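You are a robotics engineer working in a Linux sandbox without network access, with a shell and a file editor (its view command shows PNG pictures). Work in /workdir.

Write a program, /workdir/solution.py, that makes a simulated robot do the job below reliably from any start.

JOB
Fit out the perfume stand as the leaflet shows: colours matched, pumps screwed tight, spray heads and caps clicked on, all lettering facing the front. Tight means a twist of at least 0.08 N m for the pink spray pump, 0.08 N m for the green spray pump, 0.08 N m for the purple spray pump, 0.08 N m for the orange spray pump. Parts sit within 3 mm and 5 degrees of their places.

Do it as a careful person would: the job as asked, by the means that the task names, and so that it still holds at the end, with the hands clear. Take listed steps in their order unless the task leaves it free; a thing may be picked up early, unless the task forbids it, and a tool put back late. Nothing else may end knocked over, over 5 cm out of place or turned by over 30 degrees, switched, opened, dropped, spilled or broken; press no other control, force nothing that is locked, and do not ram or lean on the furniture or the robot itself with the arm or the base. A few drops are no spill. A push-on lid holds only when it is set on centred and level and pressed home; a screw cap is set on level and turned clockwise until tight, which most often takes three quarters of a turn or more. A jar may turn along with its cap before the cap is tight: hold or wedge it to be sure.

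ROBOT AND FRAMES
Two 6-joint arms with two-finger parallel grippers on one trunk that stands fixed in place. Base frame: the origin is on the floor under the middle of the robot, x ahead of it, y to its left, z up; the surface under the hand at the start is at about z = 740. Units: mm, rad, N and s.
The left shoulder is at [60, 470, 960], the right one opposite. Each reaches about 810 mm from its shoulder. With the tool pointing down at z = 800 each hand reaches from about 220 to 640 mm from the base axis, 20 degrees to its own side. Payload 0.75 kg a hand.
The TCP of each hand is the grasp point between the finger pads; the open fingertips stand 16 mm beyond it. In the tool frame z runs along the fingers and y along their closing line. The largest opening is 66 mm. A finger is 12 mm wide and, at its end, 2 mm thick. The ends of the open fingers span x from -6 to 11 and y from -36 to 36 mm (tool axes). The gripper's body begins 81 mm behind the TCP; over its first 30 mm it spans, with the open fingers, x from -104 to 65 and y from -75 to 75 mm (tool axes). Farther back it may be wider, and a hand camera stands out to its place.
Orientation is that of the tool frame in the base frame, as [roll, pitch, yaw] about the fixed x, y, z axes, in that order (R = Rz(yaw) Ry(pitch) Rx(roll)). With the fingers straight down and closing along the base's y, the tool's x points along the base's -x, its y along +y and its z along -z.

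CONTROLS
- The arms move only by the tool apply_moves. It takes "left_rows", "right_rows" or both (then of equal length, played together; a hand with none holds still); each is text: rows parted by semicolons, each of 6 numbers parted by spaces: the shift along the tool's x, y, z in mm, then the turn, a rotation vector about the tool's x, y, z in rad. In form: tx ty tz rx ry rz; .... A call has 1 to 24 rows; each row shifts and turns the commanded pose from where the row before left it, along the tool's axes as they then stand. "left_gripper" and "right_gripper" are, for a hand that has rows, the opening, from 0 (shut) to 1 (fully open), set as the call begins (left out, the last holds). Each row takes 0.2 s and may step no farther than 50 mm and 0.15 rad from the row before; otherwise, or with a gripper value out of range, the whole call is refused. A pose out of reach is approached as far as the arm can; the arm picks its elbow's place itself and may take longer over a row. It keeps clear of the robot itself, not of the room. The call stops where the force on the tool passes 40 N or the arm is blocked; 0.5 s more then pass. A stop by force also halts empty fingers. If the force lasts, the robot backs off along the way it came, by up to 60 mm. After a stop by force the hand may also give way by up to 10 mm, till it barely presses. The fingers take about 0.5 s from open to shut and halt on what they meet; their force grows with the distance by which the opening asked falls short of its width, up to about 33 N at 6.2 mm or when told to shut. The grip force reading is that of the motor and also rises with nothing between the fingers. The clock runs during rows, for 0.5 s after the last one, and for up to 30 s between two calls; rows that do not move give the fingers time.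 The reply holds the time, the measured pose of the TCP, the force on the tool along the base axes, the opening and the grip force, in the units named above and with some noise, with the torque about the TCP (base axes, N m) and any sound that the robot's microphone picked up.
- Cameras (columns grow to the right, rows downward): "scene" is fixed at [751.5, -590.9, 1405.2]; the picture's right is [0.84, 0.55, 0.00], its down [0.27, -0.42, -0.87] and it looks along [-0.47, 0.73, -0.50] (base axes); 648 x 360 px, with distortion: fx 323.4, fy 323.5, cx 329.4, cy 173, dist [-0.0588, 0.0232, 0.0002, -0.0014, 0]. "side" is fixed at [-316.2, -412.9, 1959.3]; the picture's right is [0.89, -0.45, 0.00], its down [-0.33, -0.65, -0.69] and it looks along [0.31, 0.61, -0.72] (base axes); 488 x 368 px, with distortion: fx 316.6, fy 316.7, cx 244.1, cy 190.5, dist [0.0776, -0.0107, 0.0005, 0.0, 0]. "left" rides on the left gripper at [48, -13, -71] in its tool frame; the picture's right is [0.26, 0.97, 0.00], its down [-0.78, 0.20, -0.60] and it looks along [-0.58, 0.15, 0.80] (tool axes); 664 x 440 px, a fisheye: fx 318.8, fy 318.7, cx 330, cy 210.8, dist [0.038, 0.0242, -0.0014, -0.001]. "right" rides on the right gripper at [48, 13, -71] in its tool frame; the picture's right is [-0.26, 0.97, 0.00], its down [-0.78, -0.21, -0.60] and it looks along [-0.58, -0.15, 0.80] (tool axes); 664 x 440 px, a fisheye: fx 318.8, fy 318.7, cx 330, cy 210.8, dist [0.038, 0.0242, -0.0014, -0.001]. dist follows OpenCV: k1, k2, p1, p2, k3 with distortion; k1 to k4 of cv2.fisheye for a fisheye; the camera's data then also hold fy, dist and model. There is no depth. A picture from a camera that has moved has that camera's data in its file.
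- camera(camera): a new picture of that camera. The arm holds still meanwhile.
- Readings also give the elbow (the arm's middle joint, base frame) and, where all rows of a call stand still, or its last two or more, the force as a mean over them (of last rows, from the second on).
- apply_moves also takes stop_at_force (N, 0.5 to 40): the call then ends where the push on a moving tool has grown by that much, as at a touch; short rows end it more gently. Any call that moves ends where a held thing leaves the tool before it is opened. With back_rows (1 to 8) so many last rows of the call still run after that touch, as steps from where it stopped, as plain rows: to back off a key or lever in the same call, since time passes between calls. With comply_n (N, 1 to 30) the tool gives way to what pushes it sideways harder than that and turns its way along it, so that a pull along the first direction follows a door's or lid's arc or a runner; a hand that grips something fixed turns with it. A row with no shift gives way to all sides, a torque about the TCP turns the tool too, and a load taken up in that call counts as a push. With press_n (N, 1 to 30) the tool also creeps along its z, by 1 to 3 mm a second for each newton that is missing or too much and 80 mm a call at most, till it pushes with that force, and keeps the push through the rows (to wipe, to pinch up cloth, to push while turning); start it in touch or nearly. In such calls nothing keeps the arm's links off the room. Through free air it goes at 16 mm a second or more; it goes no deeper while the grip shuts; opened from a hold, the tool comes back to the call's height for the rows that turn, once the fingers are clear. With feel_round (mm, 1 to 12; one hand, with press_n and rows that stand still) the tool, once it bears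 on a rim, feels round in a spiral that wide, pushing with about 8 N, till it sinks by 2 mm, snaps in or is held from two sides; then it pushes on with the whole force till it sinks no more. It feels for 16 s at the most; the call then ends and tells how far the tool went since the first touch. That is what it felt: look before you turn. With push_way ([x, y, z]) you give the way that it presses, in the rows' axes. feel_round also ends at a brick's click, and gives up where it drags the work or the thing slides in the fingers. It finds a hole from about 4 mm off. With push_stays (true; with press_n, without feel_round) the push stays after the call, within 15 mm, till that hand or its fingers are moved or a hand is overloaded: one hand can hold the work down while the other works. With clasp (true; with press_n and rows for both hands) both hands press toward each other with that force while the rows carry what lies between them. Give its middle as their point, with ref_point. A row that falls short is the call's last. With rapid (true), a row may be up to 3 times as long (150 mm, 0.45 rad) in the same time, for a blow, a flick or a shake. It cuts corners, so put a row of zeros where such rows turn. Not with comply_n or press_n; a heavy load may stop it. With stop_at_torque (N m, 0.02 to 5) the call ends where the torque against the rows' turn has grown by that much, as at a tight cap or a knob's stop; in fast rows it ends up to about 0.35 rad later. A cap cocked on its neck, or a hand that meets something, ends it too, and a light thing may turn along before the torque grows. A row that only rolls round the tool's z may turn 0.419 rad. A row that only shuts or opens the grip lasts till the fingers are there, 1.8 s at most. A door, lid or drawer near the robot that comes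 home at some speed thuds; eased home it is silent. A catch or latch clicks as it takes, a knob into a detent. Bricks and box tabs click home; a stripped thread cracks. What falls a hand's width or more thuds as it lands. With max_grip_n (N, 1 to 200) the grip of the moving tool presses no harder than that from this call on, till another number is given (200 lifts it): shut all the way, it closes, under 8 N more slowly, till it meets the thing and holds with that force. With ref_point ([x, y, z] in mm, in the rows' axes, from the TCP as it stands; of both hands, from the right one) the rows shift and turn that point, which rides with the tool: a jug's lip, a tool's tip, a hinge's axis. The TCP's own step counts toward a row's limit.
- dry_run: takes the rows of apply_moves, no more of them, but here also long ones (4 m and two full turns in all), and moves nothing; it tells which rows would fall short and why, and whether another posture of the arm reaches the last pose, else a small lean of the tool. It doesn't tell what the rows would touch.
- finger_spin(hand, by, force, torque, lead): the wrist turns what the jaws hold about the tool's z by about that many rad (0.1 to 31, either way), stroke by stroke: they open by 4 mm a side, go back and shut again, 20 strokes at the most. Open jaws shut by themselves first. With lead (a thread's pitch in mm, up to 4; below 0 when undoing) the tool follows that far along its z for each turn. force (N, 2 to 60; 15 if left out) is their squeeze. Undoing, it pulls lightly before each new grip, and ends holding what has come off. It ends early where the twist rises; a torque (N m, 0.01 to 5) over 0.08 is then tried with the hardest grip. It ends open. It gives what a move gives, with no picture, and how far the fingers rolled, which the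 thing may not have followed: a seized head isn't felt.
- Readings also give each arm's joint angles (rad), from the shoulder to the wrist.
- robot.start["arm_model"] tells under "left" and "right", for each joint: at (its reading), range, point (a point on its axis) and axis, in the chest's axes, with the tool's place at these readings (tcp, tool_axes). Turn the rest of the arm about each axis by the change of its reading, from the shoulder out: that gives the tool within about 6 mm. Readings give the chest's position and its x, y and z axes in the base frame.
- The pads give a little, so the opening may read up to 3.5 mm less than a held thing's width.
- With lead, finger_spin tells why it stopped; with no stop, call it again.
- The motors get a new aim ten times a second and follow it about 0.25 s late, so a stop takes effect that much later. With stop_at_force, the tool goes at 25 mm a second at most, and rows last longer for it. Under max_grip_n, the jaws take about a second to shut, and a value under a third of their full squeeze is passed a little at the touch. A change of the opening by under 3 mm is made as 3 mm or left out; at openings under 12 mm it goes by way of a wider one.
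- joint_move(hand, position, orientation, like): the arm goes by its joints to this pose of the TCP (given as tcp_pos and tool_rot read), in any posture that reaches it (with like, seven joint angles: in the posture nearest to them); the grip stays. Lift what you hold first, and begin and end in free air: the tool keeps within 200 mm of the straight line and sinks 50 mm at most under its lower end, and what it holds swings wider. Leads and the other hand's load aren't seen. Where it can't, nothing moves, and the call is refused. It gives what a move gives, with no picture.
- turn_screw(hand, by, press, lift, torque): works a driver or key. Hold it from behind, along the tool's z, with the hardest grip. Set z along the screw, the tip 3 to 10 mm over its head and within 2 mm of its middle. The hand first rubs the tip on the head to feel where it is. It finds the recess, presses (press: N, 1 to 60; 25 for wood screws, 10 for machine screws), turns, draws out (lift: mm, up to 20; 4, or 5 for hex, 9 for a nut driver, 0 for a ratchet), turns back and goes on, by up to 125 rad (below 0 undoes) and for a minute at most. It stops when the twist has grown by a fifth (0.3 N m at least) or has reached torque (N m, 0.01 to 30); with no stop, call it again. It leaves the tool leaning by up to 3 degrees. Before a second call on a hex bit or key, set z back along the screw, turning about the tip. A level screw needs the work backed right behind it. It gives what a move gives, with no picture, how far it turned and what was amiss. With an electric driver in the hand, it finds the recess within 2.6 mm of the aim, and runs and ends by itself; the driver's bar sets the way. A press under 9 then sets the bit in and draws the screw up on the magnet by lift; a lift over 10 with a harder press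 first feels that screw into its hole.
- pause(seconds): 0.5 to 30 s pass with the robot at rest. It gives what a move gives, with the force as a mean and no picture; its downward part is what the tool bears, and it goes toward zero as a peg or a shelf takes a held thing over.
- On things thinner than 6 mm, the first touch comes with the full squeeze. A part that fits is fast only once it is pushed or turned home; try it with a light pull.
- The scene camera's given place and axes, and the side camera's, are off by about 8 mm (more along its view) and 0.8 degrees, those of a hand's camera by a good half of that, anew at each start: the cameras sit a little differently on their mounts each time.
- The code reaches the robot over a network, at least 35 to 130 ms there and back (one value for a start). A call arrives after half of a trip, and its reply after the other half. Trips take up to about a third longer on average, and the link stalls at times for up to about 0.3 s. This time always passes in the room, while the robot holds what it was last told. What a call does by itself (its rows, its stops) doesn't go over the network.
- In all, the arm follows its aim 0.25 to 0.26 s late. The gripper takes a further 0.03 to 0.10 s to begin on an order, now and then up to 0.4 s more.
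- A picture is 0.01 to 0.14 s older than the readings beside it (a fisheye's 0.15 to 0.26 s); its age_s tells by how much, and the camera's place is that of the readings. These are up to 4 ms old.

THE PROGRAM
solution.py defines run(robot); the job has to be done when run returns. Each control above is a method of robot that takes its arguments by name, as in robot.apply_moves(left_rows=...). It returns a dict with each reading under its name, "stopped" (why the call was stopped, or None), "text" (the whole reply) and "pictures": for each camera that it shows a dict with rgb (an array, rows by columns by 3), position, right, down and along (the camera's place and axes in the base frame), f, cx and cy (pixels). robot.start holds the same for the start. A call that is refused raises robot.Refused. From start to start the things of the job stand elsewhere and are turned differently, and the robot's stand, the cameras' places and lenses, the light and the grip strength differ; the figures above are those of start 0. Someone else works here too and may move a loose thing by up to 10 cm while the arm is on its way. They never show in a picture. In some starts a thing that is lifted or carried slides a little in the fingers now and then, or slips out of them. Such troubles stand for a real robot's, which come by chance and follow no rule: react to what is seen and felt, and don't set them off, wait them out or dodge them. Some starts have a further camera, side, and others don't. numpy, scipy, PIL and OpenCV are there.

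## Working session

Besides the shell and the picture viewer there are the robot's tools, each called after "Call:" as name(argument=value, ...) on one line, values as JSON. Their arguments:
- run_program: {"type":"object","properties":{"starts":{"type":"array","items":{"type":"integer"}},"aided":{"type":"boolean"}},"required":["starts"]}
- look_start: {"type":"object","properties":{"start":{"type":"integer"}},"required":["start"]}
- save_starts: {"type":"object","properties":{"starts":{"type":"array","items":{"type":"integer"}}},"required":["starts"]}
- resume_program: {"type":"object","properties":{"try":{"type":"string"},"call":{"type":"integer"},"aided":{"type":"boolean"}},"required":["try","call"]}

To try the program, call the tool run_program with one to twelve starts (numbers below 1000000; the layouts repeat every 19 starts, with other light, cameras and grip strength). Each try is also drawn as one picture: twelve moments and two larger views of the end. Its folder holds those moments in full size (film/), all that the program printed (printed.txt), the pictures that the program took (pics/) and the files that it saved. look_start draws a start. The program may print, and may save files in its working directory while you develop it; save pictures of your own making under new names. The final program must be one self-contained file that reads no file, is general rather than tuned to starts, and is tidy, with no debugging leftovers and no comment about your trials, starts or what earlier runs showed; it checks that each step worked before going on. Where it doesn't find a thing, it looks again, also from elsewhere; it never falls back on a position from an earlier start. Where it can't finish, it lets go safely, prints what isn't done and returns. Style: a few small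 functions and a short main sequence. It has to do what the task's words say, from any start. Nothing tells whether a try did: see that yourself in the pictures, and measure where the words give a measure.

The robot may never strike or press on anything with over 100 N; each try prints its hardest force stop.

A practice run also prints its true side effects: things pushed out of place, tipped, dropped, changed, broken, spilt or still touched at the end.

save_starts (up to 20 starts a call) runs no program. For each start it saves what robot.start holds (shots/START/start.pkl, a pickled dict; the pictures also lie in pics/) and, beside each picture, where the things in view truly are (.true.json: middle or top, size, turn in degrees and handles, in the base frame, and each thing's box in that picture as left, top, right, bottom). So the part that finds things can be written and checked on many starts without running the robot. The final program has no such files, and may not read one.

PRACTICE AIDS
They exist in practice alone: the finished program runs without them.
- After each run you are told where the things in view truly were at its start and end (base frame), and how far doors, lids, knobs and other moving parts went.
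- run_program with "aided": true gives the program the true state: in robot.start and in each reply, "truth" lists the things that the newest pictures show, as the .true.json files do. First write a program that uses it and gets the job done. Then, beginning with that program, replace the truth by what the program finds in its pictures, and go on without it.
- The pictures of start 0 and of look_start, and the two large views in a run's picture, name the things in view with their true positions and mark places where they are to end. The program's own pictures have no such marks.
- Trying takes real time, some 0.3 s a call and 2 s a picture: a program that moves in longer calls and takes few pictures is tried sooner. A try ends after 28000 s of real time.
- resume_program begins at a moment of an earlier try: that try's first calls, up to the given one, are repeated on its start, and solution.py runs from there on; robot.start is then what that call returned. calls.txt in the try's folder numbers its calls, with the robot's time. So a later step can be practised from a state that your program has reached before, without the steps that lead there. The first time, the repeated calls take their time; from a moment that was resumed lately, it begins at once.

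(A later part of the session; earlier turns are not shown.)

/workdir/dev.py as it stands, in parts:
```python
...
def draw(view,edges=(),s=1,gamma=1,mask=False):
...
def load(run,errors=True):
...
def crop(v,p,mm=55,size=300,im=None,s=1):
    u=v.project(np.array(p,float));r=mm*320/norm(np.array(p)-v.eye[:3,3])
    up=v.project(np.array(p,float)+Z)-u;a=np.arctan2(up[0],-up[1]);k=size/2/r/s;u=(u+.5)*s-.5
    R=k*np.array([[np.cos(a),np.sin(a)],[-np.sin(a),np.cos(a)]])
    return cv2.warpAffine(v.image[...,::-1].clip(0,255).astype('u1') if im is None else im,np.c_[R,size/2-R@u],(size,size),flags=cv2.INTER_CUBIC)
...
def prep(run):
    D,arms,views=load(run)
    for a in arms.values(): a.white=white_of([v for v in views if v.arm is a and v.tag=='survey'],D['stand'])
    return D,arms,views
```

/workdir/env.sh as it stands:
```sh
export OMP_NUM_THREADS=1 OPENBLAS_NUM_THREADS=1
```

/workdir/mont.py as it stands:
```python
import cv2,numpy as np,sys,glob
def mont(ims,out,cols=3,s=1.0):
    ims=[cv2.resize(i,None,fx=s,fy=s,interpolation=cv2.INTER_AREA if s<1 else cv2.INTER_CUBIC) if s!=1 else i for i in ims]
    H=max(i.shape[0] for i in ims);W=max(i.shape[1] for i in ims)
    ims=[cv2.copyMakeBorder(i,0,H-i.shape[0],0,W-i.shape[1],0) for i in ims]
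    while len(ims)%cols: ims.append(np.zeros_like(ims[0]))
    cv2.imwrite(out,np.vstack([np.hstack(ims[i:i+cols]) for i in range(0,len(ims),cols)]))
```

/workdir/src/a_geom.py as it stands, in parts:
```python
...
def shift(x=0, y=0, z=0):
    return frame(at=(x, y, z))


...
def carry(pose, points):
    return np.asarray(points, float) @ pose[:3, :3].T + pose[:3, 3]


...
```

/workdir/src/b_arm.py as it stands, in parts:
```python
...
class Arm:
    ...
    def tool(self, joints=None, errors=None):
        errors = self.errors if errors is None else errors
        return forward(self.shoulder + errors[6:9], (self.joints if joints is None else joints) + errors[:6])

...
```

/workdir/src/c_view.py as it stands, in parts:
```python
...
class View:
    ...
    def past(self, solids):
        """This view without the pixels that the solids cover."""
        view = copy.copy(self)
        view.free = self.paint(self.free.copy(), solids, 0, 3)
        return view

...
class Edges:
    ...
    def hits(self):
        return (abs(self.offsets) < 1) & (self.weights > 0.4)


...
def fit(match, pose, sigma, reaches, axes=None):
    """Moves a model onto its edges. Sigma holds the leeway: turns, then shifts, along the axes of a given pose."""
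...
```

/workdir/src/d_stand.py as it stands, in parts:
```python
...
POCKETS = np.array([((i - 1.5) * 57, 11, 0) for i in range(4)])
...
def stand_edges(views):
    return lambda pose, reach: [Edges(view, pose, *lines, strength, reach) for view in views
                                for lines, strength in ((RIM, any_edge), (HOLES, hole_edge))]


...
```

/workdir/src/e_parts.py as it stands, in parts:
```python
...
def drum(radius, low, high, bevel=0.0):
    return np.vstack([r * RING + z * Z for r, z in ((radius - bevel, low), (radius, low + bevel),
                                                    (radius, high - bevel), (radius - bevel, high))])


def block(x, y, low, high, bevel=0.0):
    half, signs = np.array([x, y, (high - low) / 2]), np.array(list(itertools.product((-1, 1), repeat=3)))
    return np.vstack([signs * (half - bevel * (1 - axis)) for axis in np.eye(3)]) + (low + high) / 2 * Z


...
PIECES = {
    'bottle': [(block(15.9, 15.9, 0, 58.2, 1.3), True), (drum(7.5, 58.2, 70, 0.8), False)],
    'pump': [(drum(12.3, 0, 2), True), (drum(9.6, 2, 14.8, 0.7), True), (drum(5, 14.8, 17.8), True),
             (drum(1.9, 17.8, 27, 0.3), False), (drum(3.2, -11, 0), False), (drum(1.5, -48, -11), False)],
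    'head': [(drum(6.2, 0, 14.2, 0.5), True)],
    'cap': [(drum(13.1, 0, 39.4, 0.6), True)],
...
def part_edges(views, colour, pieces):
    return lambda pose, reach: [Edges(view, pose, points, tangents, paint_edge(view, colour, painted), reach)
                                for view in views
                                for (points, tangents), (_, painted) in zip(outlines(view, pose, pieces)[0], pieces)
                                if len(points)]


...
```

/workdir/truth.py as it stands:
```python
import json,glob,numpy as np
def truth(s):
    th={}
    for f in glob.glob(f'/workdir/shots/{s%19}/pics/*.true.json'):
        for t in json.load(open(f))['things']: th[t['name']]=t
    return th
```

```bash
cd /workdir; cat runs/011_start12/trace.txt
```

```text
dry -90 0 left hand would fall short: row 18, 19, 20, 21, 22, 23 (row 18: the arm would meet the robot's body; short by 9.0 mm and 0.0 rad; no clear posture reaches the last pose from here)
dry -90 10 left hand would fall short: row 19, 20, 21, 22, 23 (row 19: the arm would meet the robot's body; short by 5.0 mm and 0.0 rad; no clear posture reaches the last pose from here)
dry -90 20 left hand would fall short: row 20, 21, 22, 23 (row 20: the arm would meet the robot's body; short by 4.0 mm and 0.0 rad; no clear posture reaches the last pose from here)
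dry 90 0 left hand would fall short: row 1, 2, 3, 4, 5, 6, 7, 8, 9, 10, 11, 12, 13, 14, 15, 16, 17, 18, 19, 20, 21, 22, 23 (row 1: joint 6 at its end (1 is at the shoulder); short by 56.0 mm and 0.977 rad; no clear posture reaches the last pose from here)
dry 90 10 left hand would fall short: row 1, 2, 3, 4, 5, 6, 7, 8, 9, 10, 11, 12, 13, 14, 15, 16, 17, 18, 19, 20, 21, 22, 23 (row 1: joint 6 at its end (1 is at the shoulder); short by 68.0 mm and 1.187 rad; no clear posture reaches the last pose from here)
dry 90 20 left hand would fall short: row 1, 2, 3, 4, 5, 6, 7, 8, 9, 10, 11, 12, 13, 14, 15, 16, 17, 18, 19, 20, 21, 22, 23 (row 1: joint 6 at its end (1 is at the shoulder); short by 77.0 mm and 1.326 rad; no clear posture reaches the last pose from here)
dry 0 0 left hand would fall short: row 18, 19, 20, 21, 22, 23 (row 18: the arm would meet the robot's body; short by 4.0 mm and 0.0 rad; no clear posture reaches the last pose from here)
dry 0 10 left hand would fall short: row 20, 21, 22, 23 (row 20: the arm would meet the robot's body; short by 7.0 mm and 0.0 rad; no clear posture reaches the last pose from here)
dry 0 20 left hand would fall short: row 21, 22, 23 (row 21: the arm would meet the robot's body; short by 6.0 mm and 0.0 rad; no clear posture reaches the last pose from here)
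PICK purple bottle left lean 30.0
   TRUE purple bottle ([476.0, 246.0, 783.0], -127.0, 0, [748.0, 818.0])
   measure purple bottle [0.52 0.96 0.66] [0.08 0.08 0.15] [(75, 113), (52, 52), (73, 114), (50, 50)]
120 down [-1.47 -0.27 -0.88] [-0.1  0.5 -0. ] F[-4.  1.  4.] M-0.17 o43.9 g0  
123 settled [-0.68 -0.56 -0.48] [0.  0.2 0.1] F[-1.  0.  4.] M-0.12 o43.9 g0  
125 shut [-0.56 -0.65 -0.58] [-0.2  0.2  0.4] F[-2.  0.  5.] M-0.09 o31.3 g23  
126 lifted [-0.49 -0.74 -2.06] [-0.   0.8  0.7] F[-2. -1. -8.] M0.17 o31.3 g24  
   TRUE purple bottle ([450.0, -40.0, 823.0], -103.0, 0, [788.0, 858.0])
   in hand [ 0.22  0.24 -0.63] [-0.09  0.28 -0.35] [0.11 0.13 0.14] [(81, 102), (60, 60)]
   in hand [ 0.08  0.32 -0.45] [-0.27  0.2  -0.26] [0.11 0.14 0.16] [(74, 101), (60, 60)]
   stand [-0.33  0.68  0.27] [0.01 0.11 0.16] [0.06 0.11 0.13] [(50, 50), (76, 83), (56, 61), (84, 113)]
135 above [-0.01 -0.16 25.61] [ 0.1 -0.1 -0.1] F[0. 1. 2.] M-0.13 o31.3 g24  
135 settled [-0.01 -0.16 25.61] [ 0.1 -0.1 -0.1] F[0. 1. 2.] M-0.13 o31.3 g24  
136 push 18.0 0 [-0.48 -0.24 17.41] [ 0.1 -0.  -0.2] F[-0. -1.  3.] M-0.16 o31.3 g23  
138 push 10.0 0 [-0.15 -0.41  9.81] [ 0.  -0.  -0.2] F[ 2. -2.  3.] M-0.14 o31.3 g24  
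139 push 4.0 0 [-0.12 -0.5   3.81] [ 0.  -0.1 -0.3] F[ 3. -3.  3.] M-0.19 o31.3 g24  
140 push 0.0 0 [-0.11 -0.89  3.01] [-0.1 -0.  -0.2] F[ 2. -2.  6.] M-0.18 o31.3 g24  
142 push -3.0 0 [ 0.12 -1.07  2.92] [-0.4  0.2  0.1] F[ 4. -2. 11.] M-0.23 o31.3 g24  
144 push -6.0 0 [ 0.31 -1.38  2.53] [-0.4  0.3  0. ] F[ 3.  2. 14.] M-0.29 o31.3 g24  
145 push 1.5 5 [ 0.03 -0.97  2.63] [-0.6  0.3  0.1] F[-2.  2.  9.] M0.2 o31.3 g24  
147 push 1.6 10 [-0.18 -0.98  2.62] [-0.4  0.3  0. ] F[ 13. -14.  14.] M-0.03 o31.3 g24  
148 push 1.6 15 [-0.27 -0.57  2.82] [-0.5  0.2 -0.2] F[ 11. -14.  16.] M-0.03 o31.3 g24  
   TRUE purple bottle ([412.0, -74.0, 785.0], -103.0, 0, [750.0, 820.0])
150 relax [-0.28 -0.48  2.92] [-0.4  0.2 -0.2] F[-2.  2. -2.] M-0.03 o31.3 g24  
151 open [-0.46 -1.27  3.63] [-0.7  0.3 -0. ] F[-1.  2. -1.] M-0.08 o44.3 g0  
   TRUE purple bottle ([412.0, -74.0, 785.0], -103.0, 0, [750.0, 820.0])
depth 18.886038261469707
PICK purple pump right lean 0.0
   TRUE purple pump ([490.0, -243.0, 791.0], -90.0, 0, [754.0, 829.0])
   measure purple pump [-1.4   0.45  1.61] [0.08 0.06 0.26] [(39, 40), (19, 20), (21, 21), (40, 40), (14, 17), (14, 20)]
169 down [-1.75  0.53  0.06] [0.1 0.2 0.1] F[3. 2. 3.] M-0.02 o33.0 g0  
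172 settled [-0.32  0.71 -0.31] [ 0.5  0.  -0.3] F[-12.  -6.   1.] M0.02 o33.0 g0  
174 shut [-0.42  0.03 -0.91] [ 0.3  0.3 -0.3] F[-13.  -6.   1.] M-0.02 o22.3 g24  
176 lifted [-0.34 -0.09 -1.04] [ 0.4  0.3 -0.3] F[-2. -2. -7.] M0.0 o22.3 g24  
   TRUE purple pump ([435.0, -91.0, 876.0], -65.0, 1, [838.0, 913.0])
   in hand [-2.34 -0.11  0.61] [ 0.48 -0.18 -0.07] [0.2  0.06 0.29] [(26, 27), (29, 29), (22, 33), (20, 20)]
   in hand [-2.21 -0.06  0.46] [ 0.52 -0.22 -0.08] [0.19 0.06 0.29] [(28, 28), (29, 29), (25, 33), (20, 20)]
   stand [-0.32  0.29 -0.4 ] [-0.01 -0.05 -0.05] [0.06 0.13 0.22] [(48, 48), (82, 90), (51, 51), (70, 99)]
183 above [ 0.12  0.27 61.82] [ 0.1 -0.1 -0. ] F[3. 4. 4.] M-0.02 o22.3 g24  
186 settled [ 2.43  1.55 65.65] [ 0.5 -0.3  0.2] F[-2. -0. -4.] M-0.03 o22.3 g24  
188 push 52.0 0 [ 0.68 -1.2  50.51] [-0.2 -0.2 -0.2] F[2. 2. 4.] M0.04 o22.3 g23  
190 push 35.0 0 [ 0.19 -1.75 33.14] [-0.3 -0.  -0.3] F[-1. -1.  3.] M0.03 o22.3 g24  
193 push 18.0 0 [ 0.71 -1.31 16.97] [-0.2 -0.1 -0.4] F[2. 1. 5.] M0.07 o22.3 g23  
194 push 10.0 0 [ 1.08 -0.89  9.19] [-0.2 -0.2 -0.3] F[4. 4. 4.] M0.06 o22.3 g23  
196 push 6.0 0 [ 0.81 -0.99  5.19] [-0.1 -0.3 -0.3] F[3. 4. 4.] M0.04 o22.3 g24  
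197 push 3.0 0 [ 0.32 -0.88  2.69] [-0.1 -0.3 -0.3] F[4. 3. 6.] M0.01 o22.3 g23  
198 push 1.7 4 [ 0.44 -0.49  2.4 ] [ 0.  -0.4 -0.3] F[ 2.  0. 11.] M0.01 o22.3 g24  
   TRUE purple pump ([412.0, -74.0, 802.0], -65.0, 0, [765.0, 840.0])
199 relax [ 0.54 -0.09  2.3 ] [ 0.  -0.4 -0.3] F[2. 2. 0.] M-0.02 o22.3 g24  
200 open [ 1.63 -0.5   2.08] [-0.1 -0.7 -0.2] F[ 7.  6. -0.] M0.0 o33.4 g0  
   TRUE purple pump ([412.0, -74.0, 802.0], -65.0, 0, [765.0, 840.0])
208 at pump [-0.23 -0.11 -0.09] [-0.  -0.1  0.2] F[-10. -11.   1.] M0.0 o29.6 g0  
240 spin [-0.3  -0.69 -2.16] [  -0.1    0.2 -107.3] F[4. 4. 0.] M0.06 o55.6 g0  fingers rolled: 3.997 strokes: 4
   TRUE purple pump ([412.0, -74.0, 800.0], 54.0, 0, [763.0, 838.0])
268 spin [-0.21 -1.09 -1.77] [  -0.2    0.1 -147.5] F[ 1.  2. -0.] M0.11 o18.9 g15 the arm has no room for the strokes fingers rolled: 1.187 strokes: 4 stopped: the arm has no room for the strokes
   TRUE purple pump ([412.0, -74.0, 800.0], -12.0, 0, [762.0, 837.0])
270 up [-2.04 -2.68 -5.26] [  -0.9   -0.2 -147.8] F[-3. -2. -7.] M0.06 o18.7 g24  
PICK purple head right lean 0.0
   TRUE purple head ([338.0, -346.0, 755.0], -33.0, 0, [748.0, 762.0])
   measure purple head [-1.93  0.89  0.23] [0.12 0.1  0.35] [(33, 40), (31, 41)]
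280 down [-0.01  0.99  0.56] [0.2 0.2 0. ] F[2. 1. 6.] M0.04 o22.3 g0  
281 settled [-0.04 -0.12 -0.25] [-0.1  0.2  0.1] F[2. 0. 5.] M-0.04 o22.3 g0  
283 shut [ 0.59  0.44 -0.74] [ 0.1 -0.1  0.2] F[3. 2. 4.] M-0.03 o12.0 g24  
284 lifted [ 1.03  0.22 -2.27] [ 0.  -0.1  0.3] F[-2. -1. -9.] M0.04 o12.0 g24  
   TRUE purple head ([443.0, -82.0, 892.0], -14.0, 0, [885.0, 899.0])
   in hand [0.39 0.04 0.17] [-0.15  0.36  0.02] [0.53 0.15 0.81] [(27, 28)]
   in hand [0.09 0.   0.51] [-0.04 -0.65 -0.  ] [0.53 0.14 0.81] [(27, 29)]
   stand [-0.26  0.04  0.24] [-0.06 -0.01 -0.1 ] [0.07 0.14 0.24] [(44, 47), (90, 93), (57, 57), (65, 100)]
294 above [-0.06 -0.74  9.15] [-0.2 -0.2 -0. ] F[4. 4. 4.] M-0.01 o12.0 g24  
297 settled [ 0.14  0.15 10.97] [ 0.2 -0.3 -0.2] F[ 7.  9. -3.] M-0.04 o12.0 g23  
298 push 4.0 0 [-0.84 -0.73  5.36] [-0.  -0.1  0.1] F[-3. -2.  6.] M-0.07 o12.0 g24  
300 push 2.0 0 [-0.53 -0.33  4.97] [ 0.  -0.2  0.1] F[ 1.  2. 10.] M-0.07 o12.0 g24  
301 push 4.0 4 [-0.72 -0.03  4.47] [-0.  -0.2  0.2] F[-5. -5. 10.] M0.0 o12.0 g24  
303 push 3.5 8 [-1.23 -0.82  3.86] [-0.2 -0.   0.2] F[ 1.  1. 15.] M0.02 o12.0 g24  
304 push 2.9 12 [-2.43 -1.6   1.26] [-0.4  0.2  0.2] F[ 2.  1. 18.] M0.0 o12.0 g23  
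307 push 0.3 16 [-3.63 -2.28 -1.05] [-0.6  0.4  0.2] F[-4. -3. 22.] M0.0 o12.0 g24  
309 push -2.0 22 [-6.32 -2.75 -5.36] [-1.   0.7  0.3] F[ 3.  6. 33.] M-0.07 o11.8 g23  
   TRUE purple head ([405.0, -77.0, 834.0], -18.0, 7, [826.0, 842.0])
310 relax [-7.64 -3.54 -4.97] [-1.2  1.   0.4] F[0. 0. 2.] M-0.02 o11.8 g24  
311 open [-7.83 -2.84 -4.86] [-1.   1.   0.5] F[-1. -1. -0.] M0.0 o22.9 g0  
   TRUE purple head ([380.0, -109.0, 776.0], -160.0, 90, [768.0, 784.0])
PICK purple cap right lean 0.0
   TRUE purple cap ([415.0, -377.0, 767.0], -90.0, 0, [748.0, 787.0])
   measure purple cap [-2.35 -0.26  0.97] [0.08 0.08 0.21] [(49, 87), (56, 87)]
323 down [-0.93  2.05  0.37] [-0.   0.3  0.1] F[4. 0. 4.] M0.07 o34.2 g0  
327 settled [1.07 0.49 0.27] [-0.1 -0.3  0.1] F[10.  2. -6.] M-0.02 o34.2 g0  
329 shut [-0.76  0.3   0.24] [-0.3 -0.2  0.2] F[8. 2. 0.] M0.04 o25.8 g18  
330 lifted [-2.8  -0.39 -0.99] [-0.5  0.1  0.3] F[-4. -1. -7.] M-0.04 o25.8 g18  
   TRUE purple cap ([445.0, -84.0, 887.0], -88.0, 0, [867.0, 907.0])
   in hand [ 0.39  0.02 -0.23] [-0.09  0.16  0.01] [0.66 0.11 0.62] [(64, 87)]
   in hand [ 0.22 -0.09 -0.11] [ 0.19 -0.15 -0.02] [0.61 0.09 0.58] [(72, 86)]
   stand [-0.48  0.    0.52] [-0.02 -0.   -0.13] [0.06 0.14 0.25] [(41, 41), (71, 74), (49, 49), (65, 91)]
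340 above [ 0.07  1.5  37.83] [ 0.1 -0.  -0. ] F[4. 4. 4.] M-0.02 o25.8 g17  
343 settled [-0.45 -0.59 37.21] [-0.2  0.2 -0.1] F[-13. -15.  -2.] M0.05 o25.8 g17  
345 push 20.0 0 [ 1.19  1.05 20.27] [ 0.2 -0.  -0. ] F[2. 4. 4.] M0.0 o25.8 g18  
346 push 10.0 0 [ 0.55  0.18 10.08] [ 0.1  0.  -0.1] F[5. 6. 6.] M0.02 o25.8 g18  
348 push 5.0 0 [ 0.29 -0.01  4.88] [ 0.1  0.  -0.1] F[3. 3. 4.] M-0.01 o25.8 g17  
349 push 2.0 0 [0.41 0.31 1.79] [ 0.   0.1 -0.2] F[3. 3. 5.] M0.02 o25.8 g18  
350 push 0.8 4 [0.32 0.01 0.09] [ 0.1  0.  -0.2] F[ 4.  6. 11.] M0.0 o25.8 g18  
352 push -0.9 8 [ 0.23  0.01 -1.51] [ 0.1 -0.1 -0.2] F[ 4.  6. 13.] M-0.02 o25.6 g18  heard: snap
354 push -2.5 12 [-0.26 -0.49 -3.82] [ 0.1 -0.1 -0.2] F[-6. -7. 13.] M0.01 o25.2 g16  
356 push -4.8 16 [-0.05 -0.39 -4.21] [ 0.2 -0.1 -0.2] F[ 4.  5. 20.] M-0.04 o25.2 g16  
358 push -5.2 22 [ -1.13  -1.56 -10.02] [-0.2  0.2 -0.1] F[ 8. 10. 21.] M-0.02 o25.4 g17  
   TRUE purple cap ([412.0, -74.0, 831.0], -97.0, 1, [812.0, 851.0])
360 relax [ -1.53  -1.75 -10.52] [-0.4  0.3 -0.1] F[-8. -8. -4.] M-0.02 o25.0 g18  
361 open [ -0.41  -0.87 -10.21] [-0.1  0.  -0.1] F[ 0. -0. -2.] M0.05 o34.0 g0  
   TRUE purple cap ([412.0, -74.0, 831.0], -97.0, 0, [812.0, 851.0])
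PICK gold plate left lean 20.0
   TRUE gold plate ([303.0, 200.0, 760.0], -94.0, 0, [749.0, 771.0])
   measure gold plate [0.35 2.8  0.79] [0.06 0.42 0.5 ] [(81, 153), (134, 147)]
377 down [-1.3   0.74 -0.05] [0.3 0.3 0. ] F[ 3. -0.  4.] M-0.13 o11.5 g0  
380 settled [-0.05  1.16 -1.06] [-0.2 -0.2  0.6] F[ 3. -4. -6.] M0.11 o11.5 g0  
382 shut [-0.26  1.55 -0.96] [-0.1 -0.2  0.5] F[ 3. -3.  0.] M0.05 o2.1 g30  
383 lifted [-1.1   1.47 -1.76] [-0.1  0.2  0.3] F[-1.  0. -8.] M0.16 o2.1 g30  
   TRUE gold plate ([399.0, 7.0, 825.0], -103.0, 1, [814.0, 836.0])
   in hand [-0.06  0.13 -0.11] [-0.87 -0.6   0.05] [0.98 0.26 1.29] [(39, 115)]
   in hand [-0.28  0.19 -0.26] [-0.54 -1.17  0.14] [0.84 0.23 1.28] [(58, 116)]
   stand [-0.32  1.07  0.13] [ 0.01 -0.01 -0.02] [0.07 0.11 0.24] [(34, 34), (76, 91), (37, 37), (39, 45)]
393 above [ 0.11  0.42 10.91] [-0.  -0.2  0. ] F[ 4. -2.  3.] M-0.15 o2.1 g31  
396 settled [ 1.2   0.51 12.4 ] [ 0.1 -0.3 -0.1] F[-8. 12.  1.] M0.02 o2.1 g30  
398 push 4.0 0 [-0.46  0.33  2.91] [0.1 0.2 0. ] F[ 0. -2.  4.] M-0.13 o2.1 g30  
399 push 1.0 0 [-0.75  0.14  0.51] [ 0.1  0.1 -0.1] F[ 3. -3.  4.] M-0.11 o2.1 g30  
400 push -0.5 4 [-0.43  0.05 -0.18] [-0.1  0.1 -0.1] F[-0.  2. 12.] M-0.01 o2.1 g31  
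402 push -1.2 8 [-0.43  0.15 -0.18] [-0.1  0.1  0. ] F[ 6. -6. 14.] M-0.1 o2.1 g30  
404 push -1.2 12 [-0.53  0.15 -0.08] [-0.1  0.2  0.1] F[ 2. -2. 14.] M0.02 o2.1 g30  
   TRUE gold plate ([379.0, -36.0, 773.0], -103.0, 1, [761.0, 785.0])
404 relax [-0.43  0.05 -0.08] [-0.1  0.2  0.1] F[-7.  9. -2.] M0.11 o2.1 g30  
406 open [-0.54 -0.15  0.52] [-0.1  0.2  0.1] F[-6.  8. -1.] M0.05 o11.1 g0  
   TRUE gold plate ([379.0, -37.0, 772.0], -103.0, 0, [761.0, 783.0])
```

```bash
cd /workdir; . env.sh
cat > t11.py <<'E'
from dev import *
D,arms,views=load('011_start12');o=[]
for v in views:
    if v.tag in('place purple pump','in purple pump','spun','place purple head','in purple head','place purple cap','in gold plate','place gold plate'):
        T=v.arm.tool(v.joints);o.append(crop(v,carry(T,(0,0,35)),60,400,draw(v,(),2),2));cv2.putText(o[-1],v.tag,(5,15),0,.5,(0,0,255),1)
mont(o,'v/a.png',5)
E
timeout 300 python t11.py; tail -22 runs/011_start0/trace.txt
```

```text
   measure green pump [2.94 1.   0.24] [0.17 0.11 0.36] [(23, 36), (0, 18), (18, 22), (38, 38), (13, 18), (20, 22)]
185 down [2.4  0.7  3.03] [-0.2 -0.1 -0.2] F[3. 1. 4.] M-0.02 o32.9 g0  
188 settled [ 0.33 -0.23  0.44] [ 0.1 -0.  -0.1] F[12.  7. -4.] M0.03 o32.9 g0  
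190 shut [ 0.13 -0.54  1.05] [ 0.2 -0.3 -0. ] F[11.  6. -0.] M0.0 o18.7 g23  
193 lifted [-0.4  -0.63  0.09] [ 0.4 -0.2  0. ] F[-2. -1. -8.] M-0.01 o18.7 g22  
   TRUE green pump ([414.0, 36.0, 872.0], -55.0, 0, [834.0, 909.0])
   in hand [ 0.13 -0.21  0.87] [ 0.24  0.15 -0.  ] [0.19 0.08 0.36] [(22, 33), (15, 15), (31, 33), (33, 34)]
   in hand [-0.25 -0.34  1.37] [0.23 0.19 0.02] [0.16 0.08 0.33] [(32, 32), (16, 16), (29, 33), (28, 34)]
   stand [-0.14  0.2  -0.42] [0.1  0.08 0.06] [0.09 0.12 0.19] [(60, 65), (70, 89), (74, 74), (109, 123)]
202 above [ 0.63  0.2  65.77] [ 0.7 -0.2  0.2] F[16. 26.  0.] M-0.04 o18.7 g22  
205 settled [ 0.02 -0.19 64.55] [0.2 0.  0.1] F[16. 25.  2.] M-0.03 o18.7 g22  
207 push 52.0 0 [-0.04 -0.47 49.64] [-0.   0.3  0. ] F[4. 6. 5.] M-0.01 o18.7 g22  
209 push 35.0 0 [ 0.11 -0.75 32.64] [-0.1  0.3 -0. ] F[-0.  1.  3.] M-0.01 o18.7 g23  
211 push 18.0 0 [ 1.25 -0.03 15.14] [-0.3  0.2 -0.2] F[5. 7. 4.] M0.06 o18.7 g22  
213 push 10.0 0 [ 1.18 -0.13  8.25] [ 0.  -0.  -0.2] F[3. 4. 4.] M0.01 o18.7 g23  
214 push 6.0 0 [1.29 0.08 3.64] [-0.2  0.1 -0.2] F[2. 3. 5.] M0.0 o18.7 g22  
215 push 3.0 0 [1.69 0.87 3.36] [ 0.3 -0.2 -0.3] F[ 9. 14. 11.] M0.04 o18.7 g23  
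216 push 2.4 4 [1.4  0.57 3.36] [ 0.2 -0.1 -0.2] F[11. 17. 12.] M0.02 o18.7 g22  
   TRUE green pump ([395.0, 62.0, 802.0], -55.0, 0, [765.0, 840.0])
218 relax [ 0.79 -0.13  4.35] [ 0.1  0.1 -0.3] F[ 3.  4. -1.] M0.03 o18.7 g23  
220 open [0.39 0.07 4.15] [ 0.2  0.2 -0.4] F[ 5. 10.  0.] M-0.03 o32.8 g0  
   TRUE green pump ([394.0, 62.0, 802.0], -55.0, 0, [765.0, 840.0])
```

View /workdir/v/a.png

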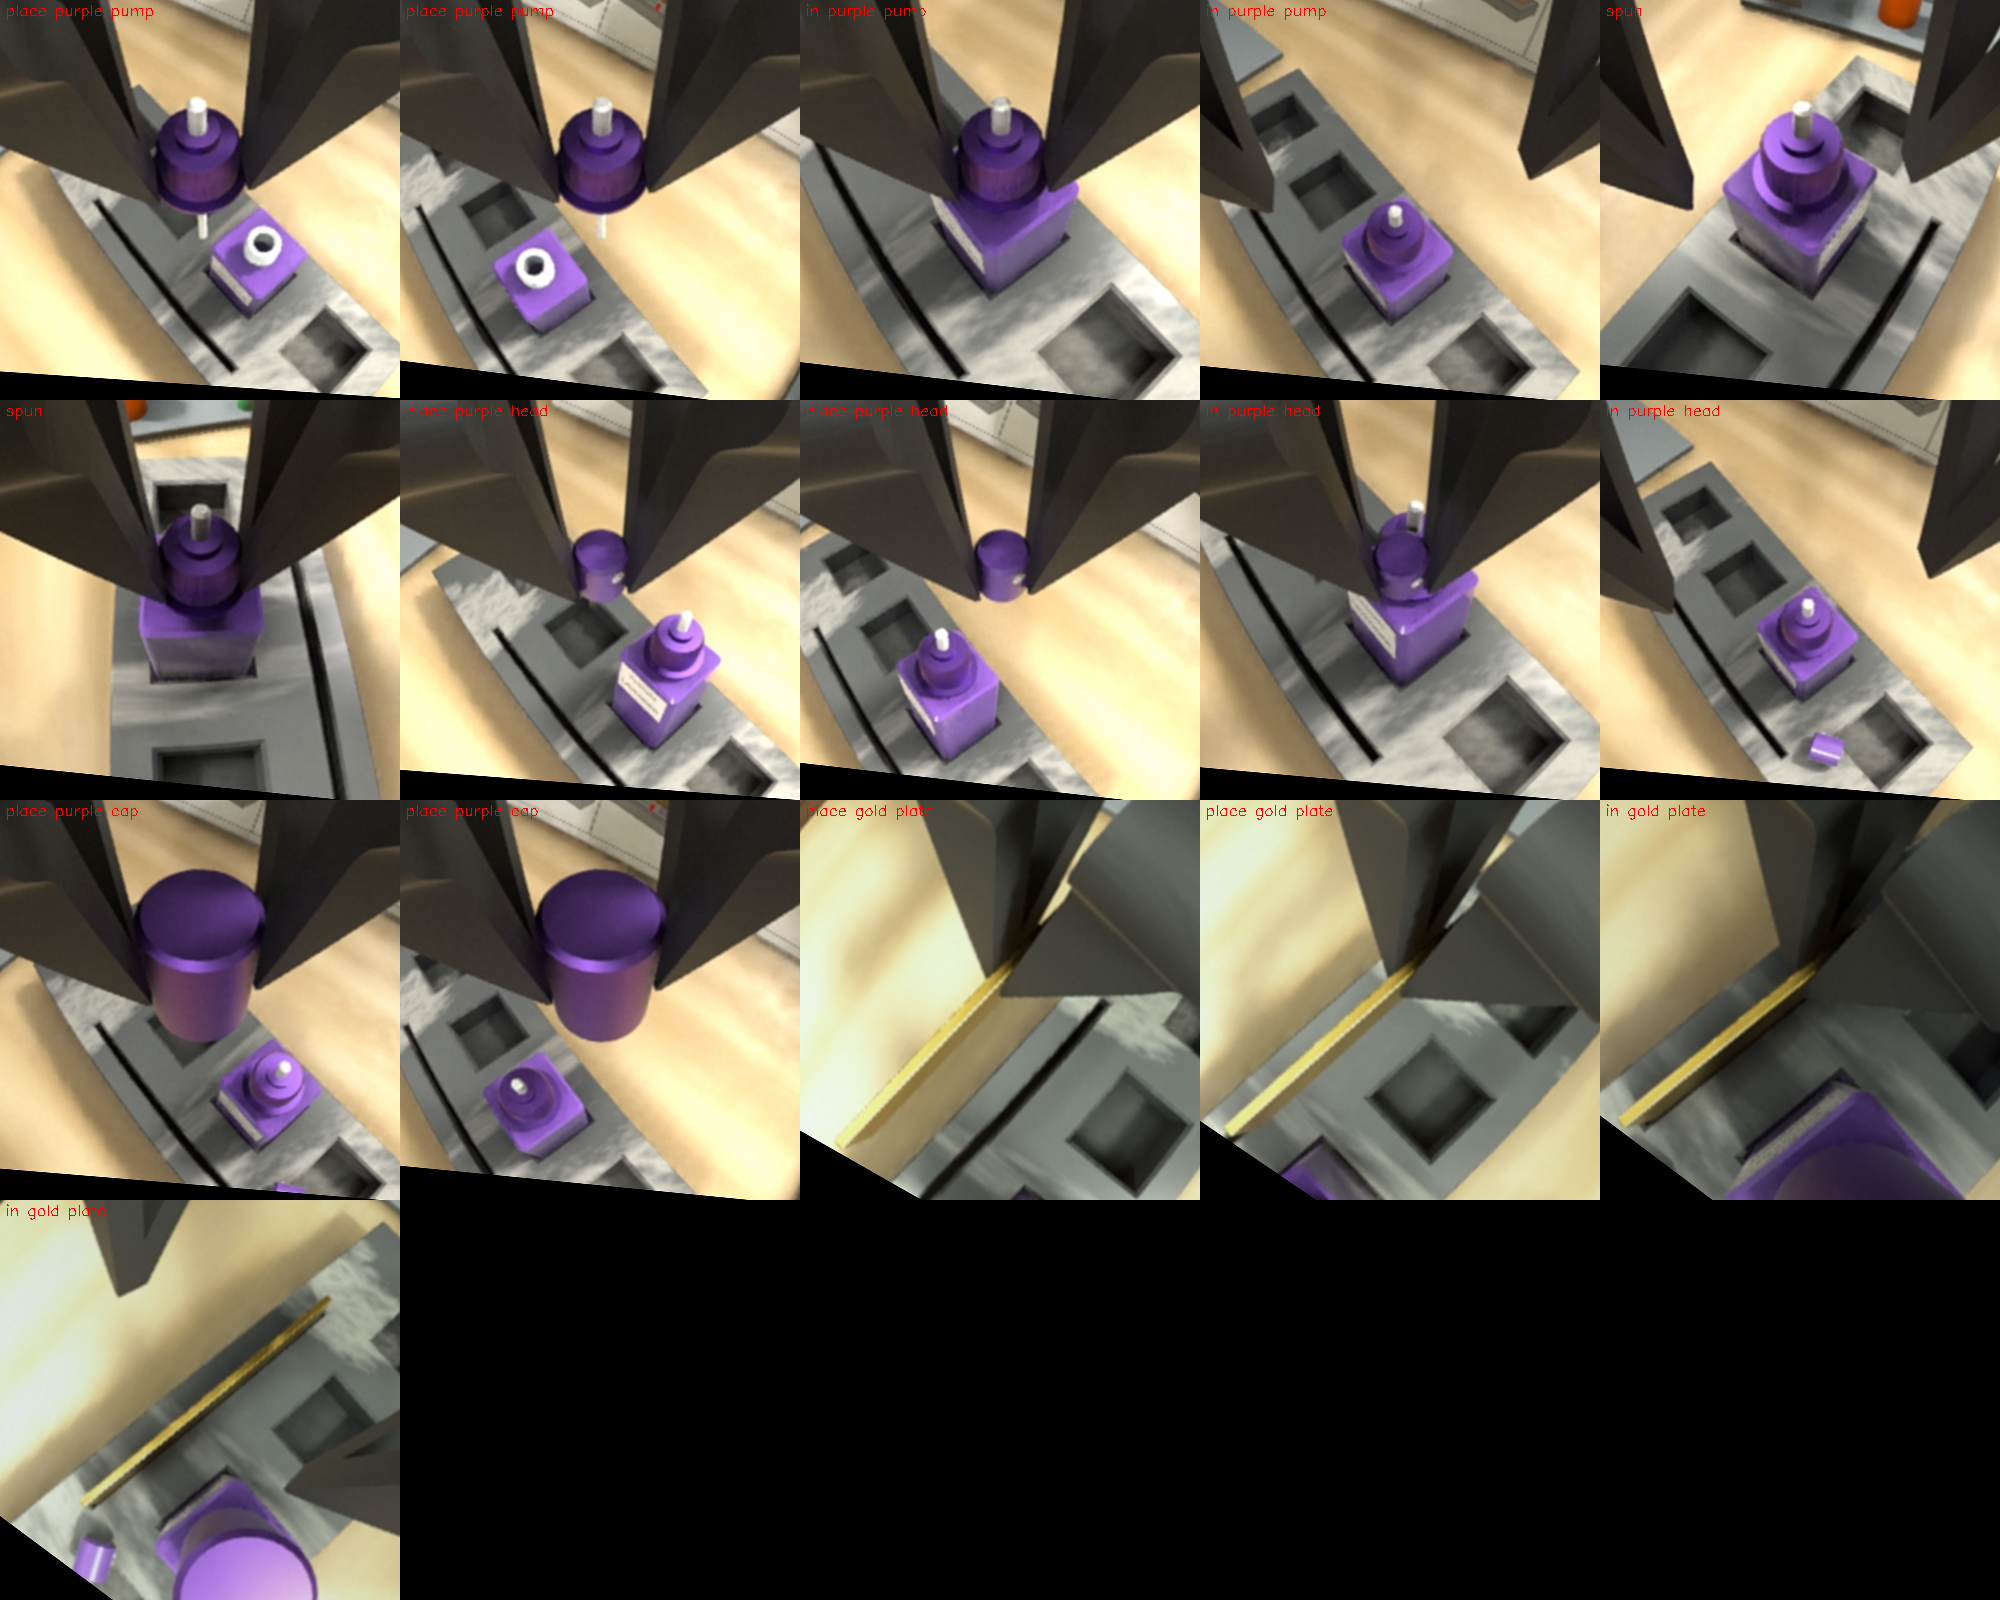

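```bash
cd /workdir; . env.sh; cat > t11.py <<'E'
from dev import *
D,arms,views=prep('011_start12');o=[]
for tag in ('place purple pump','place purple head','place purple cap'):
    vs=[v for v in views if v.tag==tag];k=tag.split()[-1]
    fr=[v.past([carry(v.arm.tool(v.joints)@D['views'][v.index]['hold'],c) for c,_ in PIECES[k]]) for v in vs]
    B0=D['stand']@shift(*POCKETS[2]-20*Z)
    st=fit(stand_edges([v.past([carry(B0,block(16,16,0,70))]) for v in fr]),D['stand'],[.003,.003,.02,3,3,2],(8,5,3,2,2))[0];B0=st@shift(*POCKETS[2]-20*Z)
    print(tag,'nominal',B0[:3,3])
    sets={'body':[(block(15.9,15.9,20,58.2,1.3),True)],'neck':[(drum(7.5,58.2,70,.8),False)]} if k=='pump' else {'body':[(block(15.9,15.9,20,58.2,1.3),True),(drum(9.6,60,75),True)],'stem':[(drum(1.9,78,87.3,.3),False)]}
    for n,p in sets.items():
        P,ed,sd=fit(part_edges(fr,'purple',p),B0,[1e-4,1e-4,.02,2,2,2],(6,4,3,2,2));print('  ',n,P[:3,3]-B0[:3,3],sd[3:],[(int(e.hits().sum()),int(e.free.sum())) for e in ed])
        for v in fr: o.append(crop(v,carry(P,(0,0,50 if n=='body' else 70)),35 if n=='body' else 20,330,draw(v,ed,5),5))
    g=[l for l in D['log'] if l['tag']=='above'][['bottle','pump','head','cap'].index(k)];print('   goal used',(g['goal']@D['views'][vs[-1].index]['hold'])[:3,3]-B0[:3,3], 'hold',D['views'][vs[-1].index]['hold'][:3,3])
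mont(o,'v/a.png',4)
E
timeout 300 python t11.py
```

```text
place purple pump nominal [413.08 -73.69 749.64]
   body [ 0.   -0.23  1.  ] [0.11 0.11 0.32] [(56, 88), (69, 86)]
   neck [-0.12 -0.35  1.11] [0.14 0.12 0.44] [(40, 40), (39, 39)]
   goal used [-0.05 -0.03 60.08] hold [-0.61 -0.13 18.54]
place purple head nominal [413.11 -73.99 750.28]
   body [ 0.6  -0.18 -6.54] [0.12 0.12 0.87] [(34, 78), (39, 79)]
   stem [0. 0. 0.] [2. 2. 2.] [(0, 18), (0, 18)]
   goal used [-0.02  0.09 81.11] hold [ 2.76  0.01 18.28]
place purple cap nominal [412.87 -74.02 750.53]
   body [-0.38  0.09  1.45] [0.08 0.08 0.32] [(63, 82), (0, 2), (62, 82)]
   stem [-0.62  0.19  1.04] [0.17 0.13 0.54] [(19, 19), (17, 18)]
   goal used [-0.    0.02 62.12] hold [ 1.8  -0.17 31.13]
```

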